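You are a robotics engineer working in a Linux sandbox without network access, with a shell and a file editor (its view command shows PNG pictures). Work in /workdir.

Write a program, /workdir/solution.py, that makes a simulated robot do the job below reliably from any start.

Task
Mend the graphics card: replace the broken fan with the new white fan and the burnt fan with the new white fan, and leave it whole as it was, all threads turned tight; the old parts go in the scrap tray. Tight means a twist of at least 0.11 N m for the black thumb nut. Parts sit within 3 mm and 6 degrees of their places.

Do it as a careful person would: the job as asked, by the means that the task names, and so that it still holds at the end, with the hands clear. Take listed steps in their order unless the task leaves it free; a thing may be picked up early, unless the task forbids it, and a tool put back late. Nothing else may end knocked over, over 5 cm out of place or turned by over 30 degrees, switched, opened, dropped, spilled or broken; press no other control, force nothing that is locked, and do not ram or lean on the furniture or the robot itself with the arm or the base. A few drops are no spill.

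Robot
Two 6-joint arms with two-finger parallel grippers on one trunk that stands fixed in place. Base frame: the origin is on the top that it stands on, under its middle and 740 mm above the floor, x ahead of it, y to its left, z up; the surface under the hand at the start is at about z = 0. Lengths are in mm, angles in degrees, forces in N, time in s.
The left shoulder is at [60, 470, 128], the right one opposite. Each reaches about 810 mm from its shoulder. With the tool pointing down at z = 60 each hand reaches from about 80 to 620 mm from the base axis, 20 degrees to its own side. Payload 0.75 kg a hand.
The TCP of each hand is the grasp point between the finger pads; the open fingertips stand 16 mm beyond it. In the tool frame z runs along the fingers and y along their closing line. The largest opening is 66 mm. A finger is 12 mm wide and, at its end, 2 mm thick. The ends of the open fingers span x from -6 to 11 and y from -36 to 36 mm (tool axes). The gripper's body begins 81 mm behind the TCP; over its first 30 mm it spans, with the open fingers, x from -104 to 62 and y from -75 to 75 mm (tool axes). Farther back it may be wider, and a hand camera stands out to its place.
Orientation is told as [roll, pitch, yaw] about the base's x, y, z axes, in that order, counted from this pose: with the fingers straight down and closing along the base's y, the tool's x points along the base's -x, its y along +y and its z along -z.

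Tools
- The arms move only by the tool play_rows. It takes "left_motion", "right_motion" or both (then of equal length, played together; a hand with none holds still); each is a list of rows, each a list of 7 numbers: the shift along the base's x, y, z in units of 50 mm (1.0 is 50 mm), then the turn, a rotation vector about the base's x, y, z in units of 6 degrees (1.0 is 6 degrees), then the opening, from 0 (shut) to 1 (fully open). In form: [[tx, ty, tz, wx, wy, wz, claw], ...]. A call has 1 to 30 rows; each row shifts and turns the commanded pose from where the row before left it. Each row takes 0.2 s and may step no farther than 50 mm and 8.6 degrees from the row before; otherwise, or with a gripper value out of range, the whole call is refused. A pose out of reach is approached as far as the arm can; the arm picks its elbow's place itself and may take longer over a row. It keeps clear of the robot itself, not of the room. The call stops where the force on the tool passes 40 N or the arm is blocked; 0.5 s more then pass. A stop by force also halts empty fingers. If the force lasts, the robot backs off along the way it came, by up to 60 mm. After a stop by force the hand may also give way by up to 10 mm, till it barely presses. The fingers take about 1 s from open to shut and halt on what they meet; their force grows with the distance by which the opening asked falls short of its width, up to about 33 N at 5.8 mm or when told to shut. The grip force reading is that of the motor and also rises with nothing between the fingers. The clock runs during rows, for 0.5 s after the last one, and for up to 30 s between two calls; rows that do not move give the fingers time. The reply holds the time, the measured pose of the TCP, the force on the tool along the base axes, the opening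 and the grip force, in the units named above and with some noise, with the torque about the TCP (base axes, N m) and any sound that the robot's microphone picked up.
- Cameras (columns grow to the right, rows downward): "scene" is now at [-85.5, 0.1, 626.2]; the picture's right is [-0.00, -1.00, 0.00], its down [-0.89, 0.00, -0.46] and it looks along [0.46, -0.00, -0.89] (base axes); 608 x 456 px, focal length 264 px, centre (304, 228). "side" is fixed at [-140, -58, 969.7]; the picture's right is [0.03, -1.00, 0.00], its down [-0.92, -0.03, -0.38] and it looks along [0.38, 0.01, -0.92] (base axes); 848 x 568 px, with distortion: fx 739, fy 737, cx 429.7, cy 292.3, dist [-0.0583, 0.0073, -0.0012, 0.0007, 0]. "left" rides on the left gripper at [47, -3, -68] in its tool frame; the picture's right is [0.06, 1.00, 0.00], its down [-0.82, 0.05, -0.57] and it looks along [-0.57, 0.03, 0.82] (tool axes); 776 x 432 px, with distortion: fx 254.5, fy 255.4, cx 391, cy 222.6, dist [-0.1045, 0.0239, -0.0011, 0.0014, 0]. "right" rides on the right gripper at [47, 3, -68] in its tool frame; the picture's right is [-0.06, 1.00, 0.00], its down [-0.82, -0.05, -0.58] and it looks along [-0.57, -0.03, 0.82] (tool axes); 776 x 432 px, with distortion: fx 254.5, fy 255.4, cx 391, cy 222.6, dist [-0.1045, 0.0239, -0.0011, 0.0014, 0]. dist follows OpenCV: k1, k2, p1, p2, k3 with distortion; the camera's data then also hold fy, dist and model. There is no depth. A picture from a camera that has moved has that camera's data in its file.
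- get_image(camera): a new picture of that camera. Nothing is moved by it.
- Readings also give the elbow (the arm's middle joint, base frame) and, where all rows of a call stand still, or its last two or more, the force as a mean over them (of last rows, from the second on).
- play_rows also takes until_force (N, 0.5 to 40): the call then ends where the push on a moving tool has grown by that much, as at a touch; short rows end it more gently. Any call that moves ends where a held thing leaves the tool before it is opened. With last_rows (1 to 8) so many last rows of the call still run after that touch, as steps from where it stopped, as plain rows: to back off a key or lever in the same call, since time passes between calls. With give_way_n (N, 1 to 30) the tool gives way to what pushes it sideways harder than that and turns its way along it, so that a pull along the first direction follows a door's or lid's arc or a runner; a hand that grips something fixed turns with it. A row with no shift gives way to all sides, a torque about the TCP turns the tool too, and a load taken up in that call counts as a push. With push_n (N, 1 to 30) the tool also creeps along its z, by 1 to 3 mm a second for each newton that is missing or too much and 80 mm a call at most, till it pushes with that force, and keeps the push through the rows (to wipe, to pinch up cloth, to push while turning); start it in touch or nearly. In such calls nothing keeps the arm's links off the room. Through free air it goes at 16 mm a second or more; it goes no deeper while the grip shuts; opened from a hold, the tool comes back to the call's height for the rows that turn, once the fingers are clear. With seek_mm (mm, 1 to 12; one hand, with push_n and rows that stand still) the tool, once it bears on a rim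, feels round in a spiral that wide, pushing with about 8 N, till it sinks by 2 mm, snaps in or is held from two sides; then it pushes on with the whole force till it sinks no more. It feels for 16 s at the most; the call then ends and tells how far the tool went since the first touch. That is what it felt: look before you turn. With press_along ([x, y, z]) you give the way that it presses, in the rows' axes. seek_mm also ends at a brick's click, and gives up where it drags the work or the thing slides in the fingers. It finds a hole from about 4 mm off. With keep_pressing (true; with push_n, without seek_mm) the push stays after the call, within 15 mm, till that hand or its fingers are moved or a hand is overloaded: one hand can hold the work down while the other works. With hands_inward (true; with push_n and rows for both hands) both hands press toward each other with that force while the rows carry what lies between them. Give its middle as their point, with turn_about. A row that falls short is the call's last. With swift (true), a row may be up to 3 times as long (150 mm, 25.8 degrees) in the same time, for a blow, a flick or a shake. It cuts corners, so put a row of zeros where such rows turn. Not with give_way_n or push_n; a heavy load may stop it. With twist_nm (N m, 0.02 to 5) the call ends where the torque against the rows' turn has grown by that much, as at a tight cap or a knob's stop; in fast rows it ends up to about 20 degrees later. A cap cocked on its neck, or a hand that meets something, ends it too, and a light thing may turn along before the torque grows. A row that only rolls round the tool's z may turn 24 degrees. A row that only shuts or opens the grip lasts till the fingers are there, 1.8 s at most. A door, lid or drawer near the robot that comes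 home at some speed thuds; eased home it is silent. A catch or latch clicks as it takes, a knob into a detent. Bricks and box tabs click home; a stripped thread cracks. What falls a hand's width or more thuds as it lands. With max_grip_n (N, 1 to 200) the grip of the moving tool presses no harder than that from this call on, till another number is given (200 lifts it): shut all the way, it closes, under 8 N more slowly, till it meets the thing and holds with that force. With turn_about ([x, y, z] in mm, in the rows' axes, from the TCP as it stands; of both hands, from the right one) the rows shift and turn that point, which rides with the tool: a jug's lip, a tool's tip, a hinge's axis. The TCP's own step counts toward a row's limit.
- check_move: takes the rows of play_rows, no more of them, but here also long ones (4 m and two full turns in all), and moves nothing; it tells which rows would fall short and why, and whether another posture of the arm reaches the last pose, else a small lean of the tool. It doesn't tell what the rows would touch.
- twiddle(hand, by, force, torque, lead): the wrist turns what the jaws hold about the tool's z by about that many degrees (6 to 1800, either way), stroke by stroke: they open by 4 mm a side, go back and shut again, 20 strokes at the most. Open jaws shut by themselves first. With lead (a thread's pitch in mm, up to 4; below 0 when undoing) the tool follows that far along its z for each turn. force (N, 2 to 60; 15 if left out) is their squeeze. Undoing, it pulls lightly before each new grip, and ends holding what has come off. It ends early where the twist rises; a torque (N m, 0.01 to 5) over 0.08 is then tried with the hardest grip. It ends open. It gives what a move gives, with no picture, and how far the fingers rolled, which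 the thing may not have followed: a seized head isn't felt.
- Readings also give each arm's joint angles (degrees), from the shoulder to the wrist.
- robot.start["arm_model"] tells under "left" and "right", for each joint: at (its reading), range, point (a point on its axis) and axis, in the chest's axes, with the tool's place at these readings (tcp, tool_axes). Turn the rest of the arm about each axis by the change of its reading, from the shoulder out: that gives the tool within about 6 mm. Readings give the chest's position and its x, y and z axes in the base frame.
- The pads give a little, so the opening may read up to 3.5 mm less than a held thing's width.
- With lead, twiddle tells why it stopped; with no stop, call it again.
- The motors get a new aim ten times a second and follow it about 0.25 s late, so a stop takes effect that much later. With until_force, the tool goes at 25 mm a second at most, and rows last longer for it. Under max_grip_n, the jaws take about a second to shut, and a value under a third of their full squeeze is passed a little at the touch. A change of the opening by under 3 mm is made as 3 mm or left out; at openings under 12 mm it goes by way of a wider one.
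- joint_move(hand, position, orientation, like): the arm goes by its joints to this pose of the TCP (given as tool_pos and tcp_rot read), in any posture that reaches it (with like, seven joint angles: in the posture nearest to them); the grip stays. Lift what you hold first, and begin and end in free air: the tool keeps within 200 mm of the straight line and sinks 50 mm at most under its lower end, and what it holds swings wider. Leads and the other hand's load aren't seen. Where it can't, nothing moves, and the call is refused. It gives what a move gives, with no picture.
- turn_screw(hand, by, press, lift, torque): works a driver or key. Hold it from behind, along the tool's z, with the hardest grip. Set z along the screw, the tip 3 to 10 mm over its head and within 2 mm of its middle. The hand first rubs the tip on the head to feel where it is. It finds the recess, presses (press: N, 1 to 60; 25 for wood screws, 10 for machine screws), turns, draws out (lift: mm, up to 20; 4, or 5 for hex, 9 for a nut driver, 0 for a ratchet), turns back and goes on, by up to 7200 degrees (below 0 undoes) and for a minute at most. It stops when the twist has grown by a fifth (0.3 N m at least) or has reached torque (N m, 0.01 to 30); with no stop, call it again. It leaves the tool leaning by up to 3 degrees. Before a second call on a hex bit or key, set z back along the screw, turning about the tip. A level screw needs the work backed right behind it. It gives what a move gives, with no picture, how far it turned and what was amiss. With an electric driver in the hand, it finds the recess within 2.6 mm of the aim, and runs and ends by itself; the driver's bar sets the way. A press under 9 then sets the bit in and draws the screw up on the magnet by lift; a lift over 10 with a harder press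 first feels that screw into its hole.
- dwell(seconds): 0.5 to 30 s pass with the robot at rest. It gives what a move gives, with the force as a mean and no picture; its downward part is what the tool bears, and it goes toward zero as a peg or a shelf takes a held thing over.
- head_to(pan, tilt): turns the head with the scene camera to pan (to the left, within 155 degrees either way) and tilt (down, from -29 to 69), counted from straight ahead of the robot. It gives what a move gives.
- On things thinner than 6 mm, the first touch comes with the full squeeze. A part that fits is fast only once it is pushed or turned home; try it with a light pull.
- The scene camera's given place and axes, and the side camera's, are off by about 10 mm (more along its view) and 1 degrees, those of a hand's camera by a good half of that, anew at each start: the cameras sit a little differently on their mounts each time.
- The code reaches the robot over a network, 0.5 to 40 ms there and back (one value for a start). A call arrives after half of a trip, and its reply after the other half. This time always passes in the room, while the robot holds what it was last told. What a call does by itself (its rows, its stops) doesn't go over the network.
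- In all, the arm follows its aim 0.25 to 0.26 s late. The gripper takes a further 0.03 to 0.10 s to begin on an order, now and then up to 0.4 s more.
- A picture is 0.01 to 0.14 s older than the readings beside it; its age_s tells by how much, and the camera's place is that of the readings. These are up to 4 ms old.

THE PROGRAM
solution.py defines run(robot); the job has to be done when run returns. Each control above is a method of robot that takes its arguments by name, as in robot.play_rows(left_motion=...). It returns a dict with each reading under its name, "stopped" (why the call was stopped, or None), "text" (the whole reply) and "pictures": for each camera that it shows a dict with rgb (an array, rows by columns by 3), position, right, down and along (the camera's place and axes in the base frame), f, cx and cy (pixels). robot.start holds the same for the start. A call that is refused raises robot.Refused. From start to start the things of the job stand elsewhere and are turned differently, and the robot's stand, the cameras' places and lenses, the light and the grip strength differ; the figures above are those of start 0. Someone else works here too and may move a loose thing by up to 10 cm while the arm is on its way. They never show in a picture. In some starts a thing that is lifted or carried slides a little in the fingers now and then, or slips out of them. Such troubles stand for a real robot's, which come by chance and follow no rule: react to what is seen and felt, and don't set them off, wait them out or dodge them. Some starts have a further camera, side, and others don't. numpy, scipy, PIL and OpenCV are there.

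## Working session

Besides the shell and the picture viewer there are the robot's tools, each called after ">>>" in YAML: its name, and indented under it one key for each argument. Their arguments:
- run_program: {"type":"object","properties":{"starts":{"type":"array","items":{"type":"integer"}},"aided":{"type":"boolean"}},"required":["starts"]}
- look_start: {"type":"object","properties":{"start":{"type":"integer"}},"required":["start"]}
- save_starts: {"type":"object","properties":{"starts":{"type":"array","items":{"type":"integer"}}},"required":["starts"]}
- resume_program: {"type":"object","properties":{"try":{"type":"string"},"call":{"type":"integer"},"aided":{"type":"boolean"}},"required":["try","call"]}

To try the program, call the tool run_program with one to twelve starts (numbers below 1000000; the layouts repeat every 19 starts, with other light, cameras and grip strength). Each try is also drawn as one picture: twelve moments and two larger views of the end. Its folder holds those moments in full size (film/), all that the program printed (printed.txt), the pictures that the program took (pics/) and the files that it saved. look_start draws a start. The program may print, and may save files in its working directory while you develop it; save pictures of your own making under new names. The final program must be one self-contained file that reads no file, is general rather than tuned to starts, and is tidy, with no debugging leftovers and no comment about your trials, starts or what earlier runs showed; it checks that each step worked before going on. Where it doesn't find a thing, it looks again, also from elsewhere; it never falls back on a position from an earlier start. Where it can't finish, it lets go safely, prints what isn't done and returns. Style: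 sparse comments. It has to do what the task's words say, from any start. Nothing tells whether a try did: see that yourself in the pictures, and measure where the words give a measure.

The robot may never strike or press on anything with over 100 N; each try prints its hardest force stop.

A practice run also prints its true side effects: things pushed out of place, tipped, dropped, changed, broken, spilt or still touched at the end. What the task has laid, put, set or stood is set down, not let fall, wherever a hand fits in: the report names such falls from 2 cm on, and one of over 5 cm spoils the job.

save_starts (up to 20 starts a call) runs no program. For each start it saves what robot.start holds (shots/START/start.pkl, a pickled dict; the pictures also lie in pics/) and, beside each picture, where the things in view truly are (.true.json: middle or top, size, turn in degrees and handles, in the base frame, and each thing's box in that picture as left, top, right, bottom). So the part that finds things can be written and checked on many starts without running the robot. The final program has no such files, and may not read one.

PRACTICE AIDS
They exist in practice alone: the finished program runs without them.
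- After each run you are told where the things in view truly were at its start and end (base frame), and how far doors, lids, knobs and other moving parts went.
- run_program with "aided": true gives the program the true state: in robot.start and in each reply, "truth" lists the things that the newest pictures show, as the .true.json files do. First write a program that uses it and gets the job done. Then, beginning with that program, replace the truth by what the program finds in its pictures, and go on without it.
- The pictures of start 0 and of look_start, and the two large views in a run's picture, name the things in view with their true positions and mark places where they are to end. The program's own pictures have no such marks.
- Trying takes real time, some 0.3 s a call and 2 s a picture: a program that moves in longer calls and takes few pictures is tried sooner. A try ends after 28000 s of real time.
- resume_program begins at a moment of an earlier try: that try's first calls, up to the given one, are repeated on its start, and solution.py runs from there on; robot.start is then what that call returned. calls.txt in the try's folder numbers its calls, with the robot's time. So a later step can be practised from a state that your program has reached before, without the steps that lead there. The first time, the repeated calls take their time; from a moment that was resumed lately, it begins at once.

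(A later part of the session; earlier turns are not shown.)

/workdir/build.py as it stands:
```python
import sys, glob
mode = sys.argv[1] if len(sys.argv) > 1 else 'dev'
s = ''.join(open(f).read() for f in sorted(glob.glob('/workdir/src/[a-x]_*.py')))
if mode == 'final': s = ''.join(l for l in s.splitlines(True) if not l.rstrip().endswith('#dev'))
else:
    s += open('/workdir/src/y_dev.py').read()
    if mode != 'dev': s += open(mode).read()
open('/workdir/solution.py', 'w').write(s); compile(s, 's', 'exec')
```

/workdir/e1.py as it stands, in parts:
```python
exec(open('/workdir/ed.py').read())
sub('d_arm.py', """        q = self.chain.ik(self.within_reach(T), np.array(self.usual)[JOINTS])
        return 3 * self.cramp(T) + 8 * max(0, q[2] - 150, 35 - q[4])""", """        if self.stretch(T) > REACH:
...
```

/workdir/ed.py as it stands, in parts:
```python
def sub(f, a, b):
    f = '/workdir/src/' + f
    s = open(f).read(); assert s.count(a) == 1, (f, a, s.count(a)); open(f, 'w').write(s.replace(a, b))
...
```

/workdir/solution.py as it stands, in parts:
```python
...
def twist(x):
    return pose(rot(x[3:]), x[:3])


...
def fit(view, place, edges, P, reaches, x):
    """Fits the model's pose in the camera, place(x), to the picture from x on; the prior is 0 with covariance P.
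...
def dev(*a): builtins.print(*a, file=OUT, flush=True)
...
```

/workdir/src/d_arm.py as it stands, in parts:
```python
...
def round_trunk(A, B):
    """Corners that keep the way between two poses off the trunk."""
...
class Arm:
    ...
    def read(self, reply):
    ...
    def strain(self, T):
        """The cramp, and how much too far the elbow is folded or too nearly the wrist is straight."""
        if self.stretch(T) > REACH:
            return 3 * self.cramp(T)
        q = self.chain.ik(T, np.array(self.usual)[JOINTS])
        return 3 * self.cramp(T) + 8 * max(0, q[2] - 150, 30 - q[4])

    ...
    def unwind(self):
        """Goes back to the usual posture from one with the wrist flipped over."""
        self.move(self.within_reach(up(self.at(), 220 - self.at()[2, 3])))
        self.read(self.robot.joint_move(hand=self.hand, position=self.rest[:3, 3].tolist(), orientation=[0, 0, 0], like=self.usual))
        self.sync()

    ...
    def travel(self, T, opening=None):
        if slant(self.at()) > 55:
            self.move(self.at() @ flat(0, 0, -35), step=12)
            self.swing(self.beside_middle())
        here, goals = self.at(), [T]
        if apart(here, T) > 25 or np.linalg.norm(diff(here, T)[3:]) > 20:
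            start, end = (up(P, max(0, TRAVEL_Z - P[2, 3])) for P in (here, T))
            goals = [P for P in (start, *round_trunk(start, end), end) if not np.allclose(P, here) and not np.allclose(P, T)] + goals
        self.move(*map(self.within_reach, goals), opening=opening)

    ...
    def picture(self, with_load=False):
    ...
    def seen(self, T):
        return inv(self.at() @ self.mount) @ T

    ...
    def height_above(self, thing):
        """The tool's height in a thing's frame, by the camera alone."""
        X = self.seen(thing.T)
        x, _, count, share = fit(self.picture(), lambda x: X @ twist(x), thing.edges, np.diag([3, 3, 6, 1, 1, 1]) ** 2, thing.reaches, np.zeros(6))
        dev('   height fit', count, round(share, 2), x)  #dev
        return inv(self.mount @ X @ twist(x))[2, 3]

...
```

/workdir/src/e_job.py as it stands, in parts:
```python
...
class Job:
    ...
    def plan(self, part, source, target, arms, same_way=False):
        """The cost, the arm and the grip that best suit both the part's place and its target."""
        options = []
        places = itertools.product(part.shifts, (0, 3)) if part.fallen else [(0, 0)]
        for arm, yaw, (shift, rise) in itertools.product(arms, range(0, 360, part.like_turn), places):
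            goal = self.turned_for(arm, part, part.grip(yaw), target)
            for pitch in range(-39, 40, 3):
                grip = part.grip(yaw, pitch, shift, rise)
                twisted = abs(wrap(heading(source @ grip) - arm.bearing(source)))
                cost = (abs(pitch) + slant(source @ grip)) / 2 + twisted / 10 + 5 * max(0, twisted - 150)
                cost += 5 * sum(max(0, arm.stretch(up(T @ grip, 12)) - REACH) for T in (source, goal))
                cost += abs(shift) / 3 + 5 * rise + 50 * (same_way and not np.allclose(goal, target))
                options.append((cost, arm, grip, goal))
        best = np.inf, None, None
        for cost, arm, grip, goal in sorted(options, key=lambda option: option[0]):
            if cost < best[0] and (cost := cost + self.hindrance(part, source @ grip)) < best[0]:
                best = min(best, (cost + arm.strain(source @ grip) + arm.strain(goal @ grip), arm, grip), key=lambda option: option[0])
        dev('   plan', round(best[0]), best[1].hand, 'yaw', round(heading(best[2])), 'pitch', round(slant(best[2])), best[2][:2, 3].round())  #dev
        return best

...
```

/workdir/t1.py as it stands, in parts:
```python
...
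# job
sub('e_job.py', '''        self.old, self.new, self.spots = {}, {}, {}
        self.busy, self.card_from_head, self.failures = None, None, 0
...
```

```bash
cd /workdir; cp -r src src_062; python3 - <<'E'
exec(open('ed.py').read())
sub('d_arm.py', """        x, _, count, share = fit(self.picture(), lambda x: X @ twist(x), thing.edges, np.diag([3, 3, 6, 1, 1, 1]) ** 2, thing.reaches, np.zeros(6))
        dev('   height fit', count, round(share, 2), x)  #dev
""", """        x = fit(self.picture(), lambda x: X @ twist(x), thing.edges, np.diag([3, 3, 6, 1, 1, 1]) ** 2, thing.reaches, np.zeros(6))[0]
""")
E
cat ed.py; python3 build.py final; grep -n "dev\|FITS\|VERBOSE\|open(" solution.py; wc solution.py; awk 'length>130{print FILENAME": "FNR": "length}' solution.py; python3 -m pyflakes solution.py 2>&1 | head
```

```text
def sub(f, a, b):
    f = '/workdir/src/' + f
    s = open(f).read(); assert s.count(a) == 1, (f, a, s.count(a)); open(f, 'w').write(s.replace(a, b))
def between(f, a, b, new):
    f = '/workdir/src/' + f
    s = open(f).read(); assert s.count(a) == 1, (a, s.count(a)); i = s.index(a); j = s.index(b, i + 1); open(f, 'w').write(s[:i] + new + s[j:])
 1645  9422 75016 solution.py
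solution.py: 649: 132
solution.py: 742: 133
solution.py: 933: 133
solution.py: 1191: 135
python3.13: No module named pyflakes
```

```bash
cd /workdir; python3 - <<'E'
exec(open('ed.py').read())
sub('d_arm.py', """        self.read(self.robot.joint_move(hand=self.hand, position=self.rest[:3, 3].tolist(), orientation=[0, 0, 0], like=self.usual))
""", """        rest = self.rest[:3, 3].tolist()
        self.read(self.robot.joint_move(hand=self.hand, position=rest, orientation=[0, 0, 0], like=self.usual))
""")
sub('d_arm.py', """            goals = [P for P in (start, *round_trunk(start, end), end) if not np.allclose(P, here) and not np.allclose(P, T)] + goals
""", """            corners = start, *round_trunk(start, end), end
            goals = [P for P in corners if not np.allclose(P, here) and not np.allclose(P, T)] + goals
""")
sub('d_arm.py', """        X = self.seen(thing.T)
        x = fit(self.picture(), lambda x: X @ twist(x), thing.edges, np.diag([3, 3, 6, 1, 1, 1]) ** 2, thing.reaches, np.zeros(6))[0]
""", """        X, P = self.seen(thing.T), np.diag([3, 3, 6, 1, 1, 1]) ** 2
        x = fit(self.picture(), lambda x: X @ twist(x), thing.edges, P, thing.reaches, np.zeros(6))[0]
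""")
sub('e_job.py', """                best = min(best, (cost + arm.strain(source @ grip) + arm.strain(goal @ grip), arm, grip), key=lambda option: option[0])
""", """                cost += arm.strain(source @ grip) + arm.strain(goal @ grip)
                best = min(best, (cost, arm, grip), key=lambda option: option[0])
""")
E
python3 build.py final; awk 'length>125{print FILENAME": "FNR": "length}' solution.py; cp solution.py final_a.py
```

```text
solution.py: 323: 127
solution.py: 379: 126
solution.py: 385: 128
solution.py: 642: 127
solution.py: 730: 130
solution.py: 772: 129
solution.py: 1006: 129
solution.py: 1118: 126
solution.py: 1158: 126
```

>>> run_program:
  starts: [200,201,202,203,204,205,206,207,208,209,210,211]

```text
start 200: the program ran to its end; ended at 1195 s after 1007 calls; force stops 0; side effects: none; picture: runs/066_start200/film.png
truly, at the start (base frame, mm): clamped graphics card middle [170.0, 123.0, 36.0], turned -103.0 degrees; white fan middle [254.0, 428.0, 10.0], turned 154.0 degrees; white fan middle [170.0, 123.0, 54.0], turned -103.0 degrees; white fan middle [201.0, 365.0, 10.0], turned -120.0 degrees; red shroud middle [170.0, 123.0, 59.0], turned -103.0 degrees; black thumb nut middle [194.0, 219.0, 72.0], turned -103.0 degrees; black thumb nut middle [147.0, 27.0, 72.0], turned -103.0 degrees; broken fan middle [184.0, 179.0, 54.0], turned -103.0 degrees; burnt fan middle [157.0, 67.0, 54.0], turned -103.0 degrees; vga scrap top [234.0, -152.0, 4.0], turned -57.0 degrees; yellow cloth middle [293.0, -487.0, 18.0], its own corners [[178.0, -502.0, 2.0], [280.0, -482.0, 1.0], [345.0, -409.0, 6.0], [255.0, -539.0, 2.0]], 22% lying open; spares tray middle [222.0, 401.0, 6.0], turned -120.0 degrees; graphics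 card leaflet middle [465.0, 155.0, 133.0], turned -83.0 degrees; scrap tray middle [234.0, -152.0, 14.0], turned -57.0 degrees
truly, at the end (base frame, mm): clamped graphics card middle [170.0, 123.0, 36.0], turned -103.0 degrees; white fan middle [184.0, 179.0, 54.0], turned 77.0 degrees; white fan middle [170.0, 123.0, 54.0], turned -103.0 degrees; white fan middle [157.0, 67.0, 54.0], turned -104.0 degrees; red shroud middle [171.0, 122.0, 59.0], turned -104.0 degrees; black thumb nut middle [193.0, 219.0, 72.0], turned -75.0 degrees; black thumb nut middle [147.0, 27.0, 72.0], turned -45.0 degrees; broken fan middle [212.0, -120.0, 10.0], turned -58.0 degrees; burnt fan middle [253.0, -185.0, 10.0], turned -57.0 degrees; vga scrap top [234.0, -151.0, 4.0], turned -57.0 degrees; yellow cloth middle [293.0, -487.0, 18.0], its own corners [[178.0, -502.0, 2.0], [280.0, -482.0, 1.0], [345.0, -409.0, 6.0], [255.0, -539.0, 2.0]], 22% lying open; spares tray middle [222.0, 401.0, 6.0], turned -120.0 degrees; graphics card leaflet middle [465.0, 155.0, 133.0], turned -83.0 degrees; scrap tray middle [234.0, -151.0, 14.0], turned -57.0 degrees; orange staff t-shirt middle [327.0, 797.0, 48.0], its own corners (two of the hem, then the upper outer ends) [[336.0, 703.0, 8.0], [308.0, 807.0, 6.0], [457.0, 717.0, 16.0], [268.0, 728.0, 5.0]], the middle of its top edge [360.0, 908.0, 8.0], 12% lying open; wash basket middle [350.0, 805.0, 35.0], turned -90.0 degrees
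put_on_nut: the thumb nut does not take the thread
put_on_nut: the thumb nut does not take the thread
put_on_nut: the thumb nut does not take the thread
put_on_nut: the thumb nut does not take the thread
put_on_nut: the thumb nut does not take the thread
The graphics card is mended.

start 201: the program ran to its end; ended at 826 s after 665 calls; force stops 0; side effects: none; picture: runs/066_start201/film.png
truly, at the start (base frame, mm): clamped graphics card middle [248.0, 30.0, 36.0], turned -101.0 degrees; white fan middle [214.0, 385.0, 10.0], turned -64.0 degrees; white fan middle [248.0, 30.0, 54.0], turned -101.0 degrees; white fan middle [251.0, 310.0, 10.0], turned -64.0 degrees; red shroud middle [248.0, 30.0, 59.0], turned -101.0 degrees; black thumb nut middle [266.0, 127.0, 72.0], turned -101.0 degrees; black thumb nut middle [230.0, -68.0, 72.0], turned -101.0 degrees; broken fan middle [259.0, 87.0, 54.0], turned -101.0 degrees; burnt fan middle [237.0, -27.0, 54.0], turned -101.0 degrees; vga scrap top [214.0, -249.0, 4.0], turned -60.0 degrees; graphics card leaflet middle [485.0, 36.0, 133.0], turned -81.0 degrees; scrap tray middle [214.0, -249.0, 14.0], turned -60.0 degrees; spares tray middle [233.0, 347.0, 6.0], turned -64.0 degrees
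truly, at the end (base frame, mm): clamped graphics card middle [248.0, 29.0, 36.0], turned -101.0 degrees; white fan middle [259.0, 86.0, 54.0], turned -101.0 degrees; white fan middle [248.0, 29.0, 54.0], turned -101.0 degrees; white fan middle [237.0, -28.0, 54.0], turned -101.0 degrees; red shroud middle [248.0, 29.0, 59.0], turned -101.0 degrees; black thumb nut middle [266.0, 127.0, 72.0], turned -87.0 degrees; black thumb nut middle [229.0, -68.0, 72.0], turned -31.0 degrees; broken fan middle [196.0, -216.0, 10.0], turned -60.0 degrees; burnt fan middle [232.0, -282.0, 10.0], turned -59.0 degrees; vga scrap top [214.0, -249.0, 4.0], turned -60.0 degrees; yellow cloth middle [293.0, -587.0, 18.0], its own corners [[178.0, -602.0, 2.0], [280.0, -582.0, 1.0], [345.0, -509.0, 6.0], [255.0, -639.0, 2.0]], 22% lying open; spares tray middle [233.0, 347.0, 6.0], turned -64.0 degrees; scrap tray middle [214.0, -249.0, 14.0], turned -60.0 degrees; orange staff t-shirt middle [327.0, 697.0, 48.0], its own corners (two of the hem, then the upper outer ends) [[336.0, 603.0, 8.0], [308.0, 707.0, 6.0], [457.0, 617.0, 16.0], [268.0, 628.0, 5.0]], the middle of its top edge [360.0, 808.0, 8.0], 12% lying open; wash basket middle [350.0, 705.0, 35.0], turned -90.0 degrees
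put_on_nut: the thumb nut is not to be seen
The graphics card is mended.

start 202: the program ran to its end; ended at 809 s after 643 calls; force stops 0; side effects: none; picture: runs/066_start202/film.png
truly, at the start (base frame, mm): clamped graphics card middle [158.0, 28.0, 36.0], turned -94.0 degrees; white fan middle [187.0, 343.0, 10.0], turned -91.0 degrees; white fan middle [158.0, 28.0, 54.0], turned -94.0 degrees; white fan middle [186.0, 259.0, 10.0], turned -91.0 degrees; red shroud middle [158.0, 28.0, 59.0], turned -94.0 degrees; black thumb nut middle [164.0, 127.0, 72.0], turned -94.0 degrees; black thumb nut middle [151.0, -71.0, 72.0], turned -94.0 degrees; broken fan middle [162.0, 86.0, 54.0], turned -94.0 degrees; burnt fan middle [154.0, -30.0, 54.0], turned -94.0 degrees; vga scrap top [216.0, -259.0, 4.0], turned -69.0 degrees; graphics card leaflet middle [427.0, 95.0, 133.0], turned -72.0 degrees; scrap tray middle [216.0, -259.0, 14.0], turned -69.0 degrees; spares tray middle [186.0, 301.0, 6.0], turned -91.0 degrees
truly, at the end (base frame, mm): clamped graphics card middle [158.0, 28.0, 36.0], turned -94.0 degrees; white fan middle [162.0, 85.0, 54.0], turned -94.0 degrees; white fan middle [158.0, 28.0, 54.0], turned -94.0 degrees; white fan middle [154.0, -30.0, 54.0], turned -94.0 degrees; red shroud middle [157.0, 27.0, 59.0], turned -94.0 degrees; black thumb nut middle [164.0, 127.0, 72.0], turned -71.0 degrees; black thumb nut middle [151.0, -71.0, 72.0], turned -29.0 degrees; broken fan middle [203.0, -224.0, 10.0], turned -69.0 degrees; burnt fan middle [230.0, -295.0, 10.0], turned -70.0 degrees; vga scrap top [216.0, -258.0, 4.0], turned -69.0 degrees; yellow cloth middle [293.0, -587.0, 18.0], its own corners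 [[178.0, -602.0, 2.0], [280.0, -582.0, 1.0], [345.0, -509.0, 6.0], [255.0, -639.0, 2.0]], 22% lying open; spares tray middle [186.0, 302.0, 6.0], turned -91.0 degrees; scrap tray middle [216.0, -258.0, 14.0], turned -69.0 degrees; orange staff t-shirt middle [327.0, 697.0, 48.0], its own corners (two of the hem, then the upper outer ends) [[336.0, 603.0, 8.0], [308.0, 707.0, 6.0], [457.0, 617.0, 16.0], [268.0, 628.0, 5.0]], the middle of its top edge [360.0, 808.0, 8.0], 12% lying open; wash basket middle [350.0, 705.0, 35.0], turned -90.0 degrees; graphics card leaflet middle [427.0, 95.0, 133.0], turned -72.0 degrees
The graphics card is mended.

start 203: the program ran to its end; ended at 856 s after 687 calls; force stops 0; side effects: none; picture: runs/066_start203/film.png
truly, at the start (base frame, mm): clamped graphics card middle [191.0, 23.0, 36.0], turned -81.0 degrees; white fan middle [196.0, 369.0, 10.0], turned -82.0 degrees; white fan middle [191.0, 23.0, 54.0], turned -81.0 degrees; white fan middle [208.0, 286.0, 10.0], turned -82.0 degrees; red shroud middle [191.0, 23.0, 59.0], turned -81.0 degrees; black thumb nut middle [176.0, 121.0, 72.0], turned -81.0 degrees; black thumb nut middle [206.0, -75.0, 72.0], turned -81.0 degrees; broken fan middle [182.0, 80.0, 54.0], turned -81.0 degrees; burnt fan middle [200.0, -34.0, 54.0], turned -81.0 degrees; vga scrap top [207.0, -289.0, 4.0], turned -119.0 degrees; graphics card leaflet middle [437.0, 11.0, 133.0], turned -85.0 degrees; scrap tray middle [207.0, -289.0, 14.0], turned -119.0 degrees; spares tray middle [202.0, 328.0, 6.0], turned -82.0 degrees; yellow cloth middle [293.0, -587.0, 18.0], its own corners [[178.0, -602.0, 2.0], [280.0, -582.0, 1.0], [345.0, -509.0, 6.0], [255.0,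 -639.0, 2.0]], 22% lying open
truly, at the end (base frame, mm): clamped graphics card middle [191.0, 23.0, 36.0], turned -82.0 degrees; white fan middle [183.0, 80.0, 54.0], turned -81.0 degrees; white fan middle [191.0, 23.0, 54.0], turned -82.0 degrees; white fan middle [200.0, -35.0, 54.0], turned -172.0 degrees; red shroud middle [191.0, 23.0, 59.0], turned -82.0 degrees; black thumb nut middle [176.0, 121.0, 72.0], turned -25.0 degrees; black thumb nut middle [205.0, -75.0, 72.0], turned 25.0 degrees; broken fan middle [228.0, -257.0, 10.0], turned -119.0 degrees; burnt fan middle [186.0, -326.0, 10.0], turned -119.0 degrees; vga scrap top [207.0, -289.0, 4.0], turned -119.0 degrees; yellow cloth middle [293.0, -587.0, 18.0], its own corners [[178.0, -602.0, 2.0], [280.0, -582.0, 1.0], [345.0, -509.0, 6.0], [255.0, -639.0, 2.0]], 22% lying open; spares tray middle [202.0, 327.0, 6.0], turned -82.0 degrees; scrap tray middle [207.0, -289.0, 14.0], turned -119.0 degrees; orange staff t-shirt middle [327.0, 697.0, 48.0], its own corners (two of the hem, then the upper outer ends) [[336.0, 603.0, 8.0], [308.0, 707.0, 6.0], [457.0, 617.0, 16.0], [268.0, 628.0, 5.0]], the middle of its top edge [360.0, 808.0, 8.0], 12% lying open; wash basket middle [350.0, 705.0, 35.0], turned -90.0 degrees
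take_off_shroud: the shroud slipped out of the fingers
fit_fan: the new fan does not go into its place
fit_fan: something is in the way of the hand
The graphics card is mended.

start 204: the program ran to its end; ended at 903 s after 720 calls; force stops 0; side effects: none; picture: runs/066_start204/film.png
truly, at the start (base frame, mm): clamped graphics card middle [170.0, -12.0, 36.0], turned -78.0 degrees; white fan middle [234.0, 300.0, 10.0], turned -83.0 degrees; white fan middle [170.0, -12.0, 54.0], turned -78.0 degrees; white fan middle [244.0, 217.0, 10.0], turned -83.0 degrees; red shroud middle [170.0, -12.0, 59.0], turned -78.0 degrees; black thumb nut middle [149.0, 85.0, 72.0], turned -78.0 degrees; black thumb nut middle [191.0, -109.0, 72.0], turned -78.0 degrees; broken fan middle [157.0, 44.0, 54.0], turned -78.0 degrees; burnt fan middle [182.0, -69.0, 54.0], turned -78.0 degrees; vga scrap top [220.0, -303.0, 4.0], turned -83.0 degrees; graphics card leaflet middle [432.0, 4.0, 133.0], turned -96.0 degrees; scrap tray middle [220.0, -303.0, 14.0], turned -83.0 degrees; spares tray middle [239.0, 259.0, 6.0], turned -83.0 degrees; yellow cloth middle [293.0, -637.0, 18.0], its own corners [[178.0, -652.0, 2.0], [280.0, -632.0, 1.0], [345.0, -559.0, 6.0], [255.0, -689.0, 2.0]], 22% lying open
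truly, at the end (base frame, mm): clamped graphics card middle [169.0, -12.0, 36.0], turned -78.0 degrees; white fan middle [157.0, 45.0, 54.0], turned -78.0 degrees; white fan middle [169.0, -12.0, 54.0], turned -78.0 degrees; white fan middle [182.0, -69.0, 54.0], turned -78.0 degrees; red shroud middle [169.0, -11.0, 59.0], turned -78.0 degrees; black thumb nut middle [148.0, 85.0, 72.0], turned -14.0 degrees; black thumb nut middle [191.0, -109.0, 72.0], turned 26.0 degrees; broken fan middle [214.0, -267.0, 10.0], turned -82.0 degrees; burnt fan middle [222.0, -345.0, 10.0], turned -82.0 degrees; vga scrap top [220.0, -305.0, 4.0], turned -83.0 degrees; orange staff t-shirt middle [327.0, 647.0, 48.0], its own corners (two of the hem, then the upper outer ends) [[336.0, 553.0, 8.0], [308.0, 657.0, 6.0], [457.0, 567.0, 16.0], [268.0, 578.0, 5.0]], the middle of its top edge [360.0, 758.0, 8.0], 12% lying open; scrap tray middle [220.0, -305.0, 14.0], turned -83.0 degrees; yellow cloth middle [293.0, -637.0, 18.0], its own corners [[178.0, -652.0, 2.0], [280.0, -632.0, 1.0], [345.0, -559.0, 6.0], [255.0, -689.0, 2.0]], 22% lying open; spares tray middle [239.0, 259.0, 6.0], turned -83.0 degrees; wash basket middle [350.0, 655.0, 35.0], turned -90.0 degrees
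take_off_shroud: the shroud slipped out of the fingers
The graphics card is mended.

start 205: the program ran to its end; ended at 689 s after 525 calls; force stops 0; side effects: none; picture: runs/066_start205/film.png
truly, at the start (base frame, mm): clamped graphics card middle [224.0, 25.0, 36.0], turned -73.0 degrees; white fan middle [184.0, 337.0, 10.0], turned -85.0 degrees; white fan middle [224.0, 25.0, 54.0], turned -73.0 degrees; white fan middle [191.0, 253.0, 10.0], turned -85.0 degrees; red shroud middle [224.0, 25.0, 59.0], turned -73.0 degrees; black thumb nut middle [195.0, 119.0, 72.0], turned -73.0 degrees; black thumb nut middle [253.0, -70.0, 72.0], turned -73.0 degrees; broken fan middle [207.0, 80.0, 54.0], turned -73.0 degrees; burnt fan middle [241.0, -31.0, 54.0], turned -73.0 degrees; vga scrap top [196.0, -262.0, 4.0], turned -104.0 degrees; graphics card leaflet middle [469.0, 9.0, 133.0], turned -84.0 degrees; scrap tray middle [196.0, -262.0, 14.0], turned -104.0 degrees; spares tray middle [188.0, 295.0, 6.0], turned -85.0 degrees
truly, at the end (base frame, mm): clamped graphics card middle [224.0, 25.0, 36.0], turned -73.0 degrees; white fan middle [207.0, 80.0, 54.0], turned -73.0 degrees; white fan middle [224.0, 25.0, 54.0], turned -73.0 degrees; white fan middle [241.0, -31.0, 54.0], turned -73.0 degrees; red shroud middle [35.0, 195.0, 5.0], turned -93.0 degrees; black thumb nut middle [-25.0, 152.0, 9.0], turned -33.0 degrees; black thumb nut middle [146.0, -101.0, 9.0], turned 23.0 degrees; broken fan middle [206.0, -229.0, 10.0], turned -104.0 degrees; burnt fan middle [188.0, -300.0, 10.0], turned -104.0 degrees; vga scrap top [196.0, -262.0, 4.0], turned -104.0 degrees; yellow cloth middle [293.0, -587.0, 18.0],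 its own corners [[178.0, -602.0, 2.0], [280.0, -582.0, 1.0], [345.0, -509.0, 6.0], [255.0, -639.0, 2.0]], 22% lying open; spares tray middle [188.0, 295.0, 6.0], turned -85.0 degrees; scrap tray middle [196.0, -262.0, 14.0], turned -104.0 degrees; wash basket middle [350.0, 705.0, 35.0], turned -90.0 degrees
put_on_shroud: the shroud slipped out of the fingers
put_on_shroud: the graphics card is not to be seen
put_on_shroud: the graphics card is not to be seen
put_on_shroud: the graphics card is not to be seen
put_on_shroud: the graphics card is not to be seen
put_on_shroud: the graphics card is not to be seen
put_on_shroud: the graphics card is not to be seen
put_on_shroud: the graphics card is not to be seen
Not done: put the shroud back; screw the first thumb nut tight; screw the second thumb nut tight

start 206: the program ran to its end; ended at 1026 s after 814 calls; force stops 0; side effects: none; picture: runs/066_start206/film.png
truly, at the start (base frame, mm): clamped graphics card middle [241.0, -88.0, 36.0], turned -88.0 degrees; white fan middle [252.0, 239.0, 10.0], turned -107.0 degrees; white fan middle [241.0, -88.0, 54.0], turned -88.0 degrees; white fan middle [227.0, 159.0, 10.0], turned -107.0 degrees; red shroud middle [241.0, -88.0, 59.0], turned -88.0 degrees; black thumb nut middle [238.0, 11.0, 72.0], turned -88.0 degrees; black thumb nut middle [244.0, -187.0, 72.0], turned -88.0 degrees; broken fan middle [239.0, -30.0, 54.0], turned -88.0 degrees; burnt fan middle [243.0, -146.0, 54.0], turned -88.0 degrees; vga scrap top [223.0, -379.0, 4.0], turned -67.0 degrees; orange staff t-shirt middle [327.0, 597.0, 48.0], its own corners (two of the hem, then the upper outer ends) [[336.0, 503.0, 8.0], [308.0, 607.0, 6.0], [457.0, 517.0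, 16.0], [268.0, 528.0, 5.0]], the middle of its top edge [360.0, 708.0, 8.0], 12% lying open; wash basket middle [350.0, 605.0, 35.0], turned -90.0 degrees; scrap tray middle [223.0, -379.0, 14.0], turned -67.0 degrees; spares tray middle [239.0, 199.0, 6.0], turned -107.0 degrees; graphics card leaflet middle [478.0, -69.0, 133.0], turned -89.0 degrees
truly, at the end (base frame, mm): clamped graphics card middle [241.0, -88.0, 36.0], turned -88.0 degrees; white fan middle [239.0, -31.0, 54.0], turned -88.0 degrees; white fan middle [241.0, -88.0, 54.0], turned -88.0 degrees; white fan middle [243.0, -146.0, 54.0], turned -88.0 degrees; red shroud middle [240.0, -88.0, 59.0], turned -88.0 degrees; black thumb nut middle [238.0, 11.0, 72.0], turned -60.0 degrees; black thumb nut middle [244.0, -187.0, 72.0], turned 32.0 degrees; broken fan middle [208.0, -339.0, 10.0], turned -67.0 degrees; burnt fan middle [238.0, -414.0, 10.0], turned 113.0 degrees; vga scrap top [223.0, -379.0, 4.0], turned -67.0 degrees; scrap tray middle [223.0, -379.0, 14.0], turned -67.0 degrees; orange staff t-shirt middle [327.0, 597.0, 48.0], its own corners (two of the hem, then the upper outer ends) [[336.0, 503.0, 8.0], [308.0, 607.0, 6.0], [457.0, 517.0, 16.0], [268.0, 528.0, 5.0]], the middle of its top edge [360.0, 708.0, 8.0], 12% lying open; wash basket middle [350.0, 605.0, 35.0], turned -90.0 degrees; yellow cloth middle [293.0, -687.0, 18.0], its own corners [[178.0, -702.0, 2.0], [280.0, -682.0, 1.0], [345.0, -609.0, 6.0], [255.0, -739.0, 2.0]], 22% lying open; spares tray middle [236.0, 199.0, 6.0], turned -110.0 degrees; graphics card leaflet middle [478.0, -69.0, 133.0], turned -89.0 degrees
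fit_fan: the new fan is stuck
fit_fan: something is in the way of the hand
fit_fan: the new fan does not go into its place
fit_fan: the new fan does not go into its place
The graphics card is mended.

start 207: the program ran to its end; ended at 789 s after 629 calls; force stops 0; side effects: none; picture: runs/066_start207/film.png
truly, at the start (base frame, mm): clamped graphics card middle [217.0, 50.0, 36.0], turned -82.0 degrees; white fan middle [221.0, 365.0, 10.0], turned -115.0 degrees; white fan middle [217.0, 50.0, 54.0], turned -82.0 degrees; white fan middle [185.0, 289.0, 10.0], turned -115.0 degrees; red shroud middle [217.0, 50.0, 59.0], turned -82.0 degrees; black thumb nut middle [204.0, 148.0, 72.0], turned -82.0 degrees; black thumb nut middle [230.0, -48.0, 72.0], turned -82.0 degrees; broken fan middle [209.0, 107.0, 54.0], turned -82.0 degrees; burnt fan middle [225.0, -8.0, 54.0], turned -82.0 degrees; vga scrap top [203.0, -251.0, 4.0], turned -105.0 degrees; graphics card leaflet middle [430.0, 58.0, 133.0], turned -91.0 degrees; scrap tray middle [203.0, -251.0, 14.0], turned -105.0 degrees; spares tray middle [203.0, 327.0, 6.0], turned -115.0 degrees
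truly, at the end (base frame, mm): clamped graphics card middle [217.0, 50.0, 36.0], turned -82.0 degrees; white fan middle [209.0, 107.0, 54.0], turned -82.0 degrees; white fan middle [217.0, 50.0, 54.0], turned -82.0 degrees; white fan middle [225.0, -8.0, 54.0], turned -83.0 degrees; red shroud middle [216.0, 49.0, 59.0], turned -82.0 degrees; black thumb nut middle [204.0, 148.0, 72.0], turned -36.0 degrees; black thumb nut middle [230.0, -48.0, 72.0], turned 22.0 degrees; broken fan middle [213.0, -214.0, 10.0], turned -105.0 degrees; burnt fan middle [193.0, -288.0, 10.0], turned -105.0 degrees; vga scrap top [203.0, -251.0, 4.0], turned -105.0 degrees; yellow cloth middle [293.0, -587.0, 18.0], its own corners [[178.0, -602.0, 2.0], [280.0, -582.0, 1.0], [345.0, -509.0, 6.0], [255.0, -639.0, 2.0]], 22% lying open; spares tray middle [203.0, 327.0, 6.0], turned -115.0 degrees; scrap tray middle [203.0, -251.0, 14.0], turned -105.0 degrees; orange staff t-shirt middle [327.0, 697.0, 48.0], its own corners (two of the hem, then the upper outer ends) [[336.0, 603.0, 8.0], [308.0, 707.0, 6.0], [457.0, 617.0, 16.0], [268.0, 628.0, 5.0]], the middle of its top edge [360.0, 808.0, 8.0], 12% lying open; wash basket middle [350.0, 705.0, 35.0], turned -90.0 degrees; graphics card leaflet middle [430.0, 58.0, 133.0], turned -91.0 degrees
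The graphics card is mended.

start 208: the program ran to its end; ended at 823 s after 655 calls; force stops 0; side effects: none; picture: runs/066_start208/film.png
truly, at the start (base frame, mm): clamped graphics card middle [269.0, -95.0, 36.0], turned -92.0 degrees; white fan middle [187.0, 279.0, 10.0], turned -92.0 degrees; white fan middle [269.0, -95.0, 54.0], turned -92.0 degrees; white fan middle [184.0, 195.0, 10.0], turned -92.0 degrees; red shroud middle [269.0, -95.0, 59.0], turned -92.0 degrees; black thumb nut middle [273.0, 4.0, 72.0], turned -92.0 degrees; black thumb nut middle [265.0, -194.0, 72.0], turned -92.0 degrees; broken fan middle [272.0, -37.0, 54.0], turned -92.0 degrees; burnt fan middle [267.0, -153.0, 54.0], turned -92.0 degrees; vga scrap top [235.0, -373.0, 4.0], turned -66.0 degrees; orange staff t-shirt middle [327.0, 597.0, 48.0], its own corners (two of the hem, then the upper outer ends) [[336.0, 503.0, 8.0], [308.0, 607.0, 6.0], [457.0, 517.0, 16.0], [268.0, 528.0, 5.0]], the middle of its top edge [360.0, 708.0, 8.0], 12% lying open; scrap tray middle [235.0, -373.0, 14.0], turned -66.0 degrees; wash basket middle [350.0, 605.0, 35.0], turned -90.0 degrees; yellow cloth middle [293.0, -687.0, 18.0], its own corners [[178.0, -702.0, 2.0], [280.0, -682.0, 1.0], [345.0, -609.0, 6.0], [255.0, -739.0, 2.0]], 22% lying open; graphics card leaflet middle [488.0, -105.0, 133.0], turned -82.0 degrees; spares tray middle [186.0, 237.0, 6.0], turned -92.0 degrees
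truly, at the end (base frame, mm): clamped graphics card middle [269.0, -95.0, 36.0], turned -92.0 degrees; white fan middle [272.0, -37.0, 54.0], turned -92.0 degrees; white fan middle [269.0, -95.0, 54.0], turned -92.0 degrees; white fan middle [267.0, -153.0, 54.0], turned -92.0 degrees; red shroud middle [269.0, -94.0, 59.0], turned -92.0 degrees; black thumb nut middle [273.0, 4.0, 72.0], turned -62.0 degrees; black thumb nut middle [265.0, -194.0, 72.0], turned 23.0 degrees; broken fan middle [221.0, -339.0, 10.0], turned -66.0 degrees; burnt fan middle [253.0, -408.0, 10.0], turned 113.0 degrees; vga scrap top [235.0, -373.0, 4.0], turned -66.0 degrees; scrap tray middle [235.0, -373.0, 14.0], turned -66.0 degrees; orange staff t-shirt middle [327.0, 597.0, 48.0], its own corners (two of the hem, then the upper outer ends) [[336.0, 503.0, 8.0], [308.0, 607.0, 6.0], [457.0, 517.0, 16.0], [268.0, 528.0, 5.0]], the middle of its top edge [360.0, 708.0, 8.0], 12% lying open; wash basket middle [350.0, 605.0, 35.0], turned -90.0 degrees; yellow cloth middle [293.0, -687.0, 18.0], its own corners [[178.0, -702.0, 2.0], [280.0, -682.0, 1.0], [345.0, -609.0, 6.0], [255.0, -739.0, 2.0]], 22% lying open; spares tray middle [185.0, 237.0, 6.0], turned -92.0 degrees; graphics card leaflet middle [488.0, -105.0, 133.0], turned -82.0 degrees
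The graphics card is mended.

start 209: the program ran to its end; ended at 991 s after 699 calls; force stops 2, the hardest at 45 N; side effects: none; picture: runs/066_start209/film.png
truly, at the start (base frame, mm): clamped graphics card middle [241.0, -37.0, 36.0], turned -85.0 degrees; white fan middle [219.0, 310.0, 10.0], turned -85.0 degrees; white fan middle [241.0, -37.0, 54.0], turned -85.0 degrees; white fan middle [239.0, 243.0, 10.0], turned -173.0 degrees; red shroud middle [241.0, -37.0, 59.0], turned -85.0 degrees; black thumb nut middle [232.0, 62.0, 72.0], turned -85.0 degrees; black thumb nut middle [250.0, -135.0, 72.0], turned -85.0 degrees; broken fan middle [236.0, 21.0, 54.0], turned -85.0 degrees; burnt fan middle [246.0, -95.0, 54.0], turned -85.0 degrees; vga scrap top [248.0, -337.0, 4.0], turned -79.0 degrees; graphics card leaflet middle [475.0, -76.0, 133.0], turned -89.0 degrees; scrap tray middle [248.0, -337.0, 14.0], turned -79.0 degrees; spares tray middle [223.0, 268.0, 6.0], turned -85.0 degrees
truly, at the end (base frame, mm): clamped graphics card middle [241.0, -37.0, 36.0], turned -85.0 degrees; white fan middle [236.0, 21.0, 54.0], turned -85.0 degrees; white fan middle [241.0, -37.0, 54.0], turned -85.0 degrees; white fan middle [247.0, -95.0, 54.0], turned -85.0 degrees; red shroud middle [241.0, -36.0, 59.0], turned -84.0 degrees; black thumb nut middle [232.0, 62.0, 72.0], turned -25.0 degrees; black thumb nut middle [309.0, -236.0, 8.0], turned -15.0 degrees; broken fan middle [245.0, -296.0, 10.0], turned -79.0 degrees; burnt fan middle [257.0, -374.0, 10.0], turned -79.0 degrees; vga scrap top [249.0, -336.0, 4.0], turned -80.0 degrees; orange staff t-shirt middle [327.0, 597.0, 48.0], its own corners (two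 of the hem, then the upper outer ends) [[336.0, 503.0, 8.0], [308.0, 607.0, 6.0], [457.0, 517.0, 16.0], [268.0, 528.0, 5.0]], the middle of its top edge [360.0, 708.0, 8.0], 12% lying open; scrap tray middle [249.0, -336.0, 14.0], turned -80.0 degrees; wash basket middle [350.0, 605.0, 35.0], turned -90.0 degrees; spares tray middle [223.0, 268.0, 6.0], turned -85.0 degrees; yellow cloth middle [293.0, -687.0, 18.0], its own corners [[178.0, -702.0, 2.0], [280.0, -682.0, 1.0], [345.0, -609.0, 6.0], [255.0, -739.0, 2.0]], 22% lying open; graphics card leaflet middle [475.0, -76.0, 133.0], turned -89.0 degrees
take_off_nut: the thumb nut slipped out of the fingers
put_on_nut: the thumb nut is not to be seen
put_on_nut: the thumb nut is not to be seen
put_on_nut: the thumb nut is not to be seen
put_on_nut: the fingers did not close on the thumb nut
put_on_nut: the fingers did not close on the thumb nut
put_on_nut: stopped in row 7 (right hand): the force on the tool passed its limit at 45 N (the readings are from after the stop); the commanded pose is now the measured one
put_on_nut: stopped in row 7 (right hand): the force on the tool passed its limit at 40 N (the readings are from after the stop); the commanded pose is now the measured one
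put_on_nut: something is in the way of the hand
Not done: screw the second thumb nut tight

start 210: the program ran to its end; ended at 768 s after 613 calls; force stops 0; side effects: none; picture: runs/066_start210/film.png
truly, at the start (base frame, mm): clamped graphics card middle [255.0, 57.0, 36.0], turned -89.0 degrees; white fan middle [224.0, 405.0, 10.0], turned -110.0 degrees; white fan middle [255.0, 57.0, 54.0], turned -89.0 degrees; white fan middle [195.0, 326.0, 10.0], turned -110.0 degrees; red shroud middle [255.0, 57.0, 59.0], turned -89.0 degrees; black thumb nut middle [254.0, 156.0, 72.0], turned -89.0 degrees; black thumb nut middle [256.0, -42.0, 72.0], turned -89.0 degrees; broken fan middle [255.0, 115.0, 54.0], turned -89.0 degrees; burnt fan middle [256.0, -1.0, 54.0], turned -89.0 degrees; vga scrap top [244.0, -255.0, 4.0], turned -79.0 degrees; graphics card leaflet middle [488.0, 120.0, 133.0], turned -76.0 degrees; scrap tray middle [244.0, -255.0, 14.0], turned -79.0 degrees; spares tray middle [209.0, 365.0, 6.0], turned -110.0 degrees
truly, at the end (base frame, mm): clamped graphics card middle [255.0, 57.0, 36.0], turned -89.0 degrees; white fan middle [255.0, 114.0, 54.0], turned -90.0 degrees; white fan middle [255.0, 57.0, 54.0], turned -89.0 degrees; white fan middle [256.0, -2.0, 54.0], turned -90.0 degrees; red shroud middle [255.0, 57.0, 59.0], turned -90.0 degrees; black thumb nut middle [254.0, 156.0, 72.0], turned -63.0 degrees; black thumb nut middle [256.0, -42.0, 72.0], turned 12.0 degrees; broken fan middle [240.0, -214.0, 10.0], turned -80.0 degrees; burnt fan middle [251.0, -292.0, 10.0], turned -79.0 degrees; vga scrap top [244.0, -254.0, 4.0], turned -79.0 degrees; yellow cloth middle [293.0, -587.0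, 18.0], its own corners [[178.0, -602.0, 2.0], [280.0, -582.0, 1.0], [345.0, -509.0, 6.0], [255.0, -639.0, 2.0]], 22% lying open; spares tray middle [209.0, 365.0, 6.0], turned -110.0 degrees; scrap tray middle [244.0, -254.0, 14.0], turned -79.0 degrees; orange staff t-shirt middle [327.0, 697.0, 48.0], its own corners (two of the hem, then the upper outer ends) [[336.0, 603.0, 8.0], [308.0, 707.0, 6.0], [457.0, 617.0, 16.0], [268.0, 628.0, 5.0]], the middle of its top edge [360.0, 808.0, 8.0], 12% lying open; wash basket middle [350.0, 705.0, 35.0], turned -90.0 degrees; graphics card leaflet middle [488.0, 120.0, 133.0], turned -76.0 degrees
The graphics card is mended.

start 211: the program ran to its end; ended at 815 s after 660 calls; force stops 0; side effects: none; picture: runs/066_start211/film.png
truly, at the start (base frame, mm): clamped graphics card middle [220.0, 34.0, 36.0], turned -108.0 degrees; white fan middle [249.0, 402.0, 10.0], turned -119.0 degrees; white fan middle [220.0, 34.0, 54.0], turned -108.0 degrees; white fan middle [209.0, 328.0, 10.0], turned -119.0 degrees; red shroud middle [220.0, 34.0, 59.0], turned -108.0 degrees; black thumb nut middle [250.0, 128.0, 72.0], turned -108.0 degrees; black thumb nut middle [189.0, -61.0, 72.0], turned -108.0 degrees; broken fan middle [237.0, 89.0, 54.0], turned -108.0 degrees; burnt fan middle [202.0, -22.0, 54.0], turned -108.0 degrees; vga scrap top [249.0, -243.0, 4.0], turned -74.0 degrees; graphics card leaflet middle [476.0, 109.0, 133.0], turned -82.0 degrees; scrap tray middle [249.0, -243.0, 14.0], turned -74.0 degrees; spares tray middle [229.0, 365.0, 6.0], turned -119.0 degrees; yellow cloth middle [293.0, -587.0, 18.0], its own corners [[178.0, -602.0, 2.0], [280.0, -582.0, 1.0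], [345.0, -509.0, 6.0], [255.0, -639.0, 2.0]], 22% lying open
truly, at the end (base frame, mm): clamped graphics card middle [219.0, 34.0, 36.0], turned -108.0 degrees; white fan middle [237.0, 89.0, 54.0], turned -108.0 degrees; white fan middle [219.0, 34.0, 54.0], turned -108.0 degrees; white fan middle [202.0, -21.0, 54.0], turned -108.0 degrees; red shroud middle [219.0, 33.0, 59.0], turned -108.0 degrees; black thumb nut middle [250.0, 128.0, 72.0], turned -82.0 degrees; black thumb nut middle [189.0, -61.0, 72.0], turned -33.0 degrees; broken fan middle [239.0, -208.0, 10.0], turned -74.0 degrees; burnt fan middle [262.0, -280.0, 10.0], turned -73.0 degrees; vga scrap top [249.0, -243.0, 4.0], turned -73.0 degrees; spares tray middle [229.0, 365.0, 6.0], turned -119.0 degrees; yellow cloth middle [293.0, -587.0, 18.0], its own corners [[178.0, -602.0, 2.0], [280.0, -582.0, 1.0], [345.0, -509.0, 6.0], [255.0, -639.0, 2.0]], 22% lying open; scrap tray middle [249.0, -243.0, 14.0], turned -73.0 degrees; orange staff t-shirt middle [327.0, 697.0, 48.0], its own corners (two of the hem, then the upper outer ends) [[336.0, 603.0, 8.0], [308.0, 707.0, 6.0], [457.0, 617.0, 16.0], [268.0, 628.0, 5.0]], the middle of its top edge [360.0, 808.0, 8.0], 12% lying open; wash basket middle [350.0, 705.0, 35.0], turned -90.0 degrees; graphics card leaflet middle [476.0, 109.0, 133.0], turned -82.0 degrees
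The graphics card is mended.
```

View /workdir/runs/066_start205/film.png

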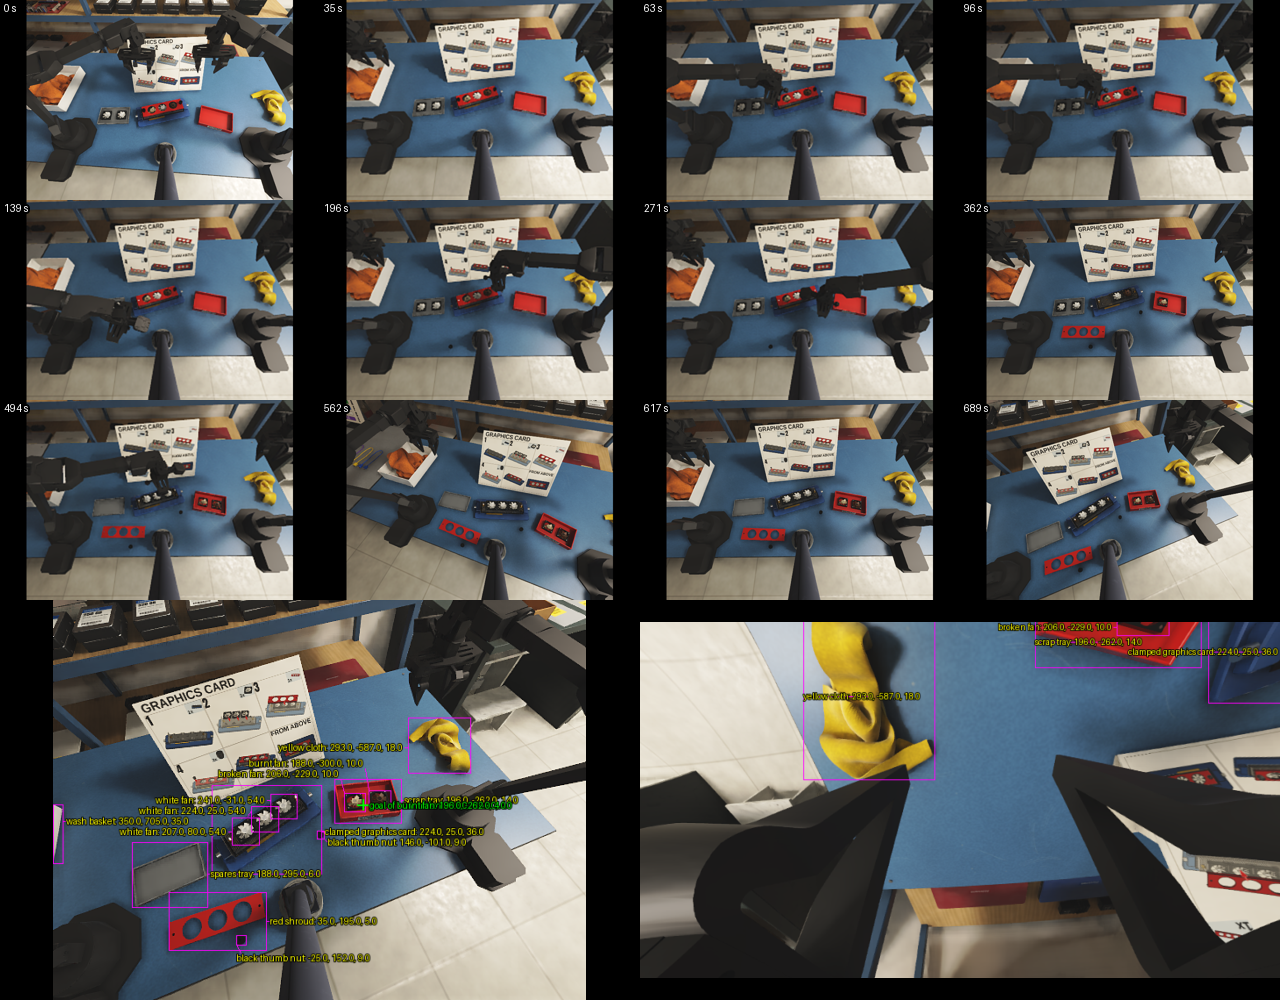

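```bash
cd /workdir; ls runs/066_start205 runs/066_start205/film; ls runs/066_start205/pics | tail -70 | tr '\n' ' '; sed -n 1,3p runs/066_start205/calls.txt | cut -c1-300; cat show.py lg.py dr.py
```

```text
runs/066_start205:
calls.txt
film
film.png
pics
printed.txt
solution.py

runs/066_start205/film:
00_0s.png
01_35s.png
02_63s.png
03_96s.png
04_139s.png
05_196s.png
06_271s.png
07_362s.png
08_494s.png
09_562s.png
10_617s.png
11_689s.png
493_left.json 493_left.png 496_left.json 496_left.png 498_left.json 498_left.png 500_side.json 500_side.png 502_left.json 502_left.png 504_left.json 504_left.png 506_left.json 506_left.png 509_left.json 509_left.png 511_left.json 511_left.png 514_left.json 514_left.png 517_scene.json 517_scene.png 519_left.json 519_left.png 521_left.json 521_left.png 523_left.json 523_left.png 526_left.json 526_left.png 528_left.json 528_left.png 530_left.json 530_left.png 533_scene.json 533_scene.png 535_left.json 535_left.png 537_left.json 537_left.png 539_left.json 539_left.png 542_left.json 542_left.png 544_left.json 544_left.png 546_left.json 546_left.png 549_scene.json 549_scene.png 551_left.json 551_left.png 553_left.json 553_left.png 555_left.json 555_left.png 558_left.json 558_left.png 560_left.json 560_left.png 562_left.json 562_left.png 564_side.json 564_side.png 566_left.json 566_left.png 568_left.json 568_left.png 570_left.json 570_left.png 1 0.8 s joint_move
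2 1.7 s play_rows
3 4.3 s play_rows
import sys
exec(open('/workdir/dev2.py').read())
L = log(sys.argv[1]); idx = eval(sys.argv[2]); cols = int(sys.argv[3]) if len(sys.argv) > 3 else 3
tile([label(cv2.resize(L[i]['pic']['rgb'][..., ::-1], (776, 432)), i) for i in idx], cols)
import sys, re, glob
run, a, b = sys.argv[1], sys.argv[2], int(sys.argv[3])
skip = sys.argv[4].split(',') if len(sys.argv) > 4 else []
L = open(glob.glob('/workdir/runs/%s/dev.txt' % run)[0]).read().split('\n')
a, k = (a.split('@') + ['0'])[:2]
i = [i for i, l in enumerate(L) if a in l][int(k)]
for l in [l for l in L[i:] if not any(l.strip().startswith(s) for s in skip)][:b]:
    print(re.sub(r' +', ' ', l).replace('[ ', '[').replace(' ]', ']').replace('graphics card', 'card')[:200])
import sys, glob, re
for d in sorted(glob.glob('/workdir/runs/%s' % sys.argv[1])):
    print(d.split('/')[-1]); last = None; n = 0
    for l in open(d + '/dev.txt'):
        l = l.strip()
        if l.startswith('DROP') or l.startswith('PRINT') and 'test drop' not in l or l.startswith('draw') or 'FORCE' in l or 'Traceback' in l or 'Error' in l:
            l = re.sub(r'\.0\b', '', re.sub(r' +', ' ', l))[:170]
            if l == last: n += 1; continue
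            print('  ', '(x%d) ' % (n + 1) if n else '', l); last, n = l, 0
    if n: print('   (x%d)' % (n + 1))
```

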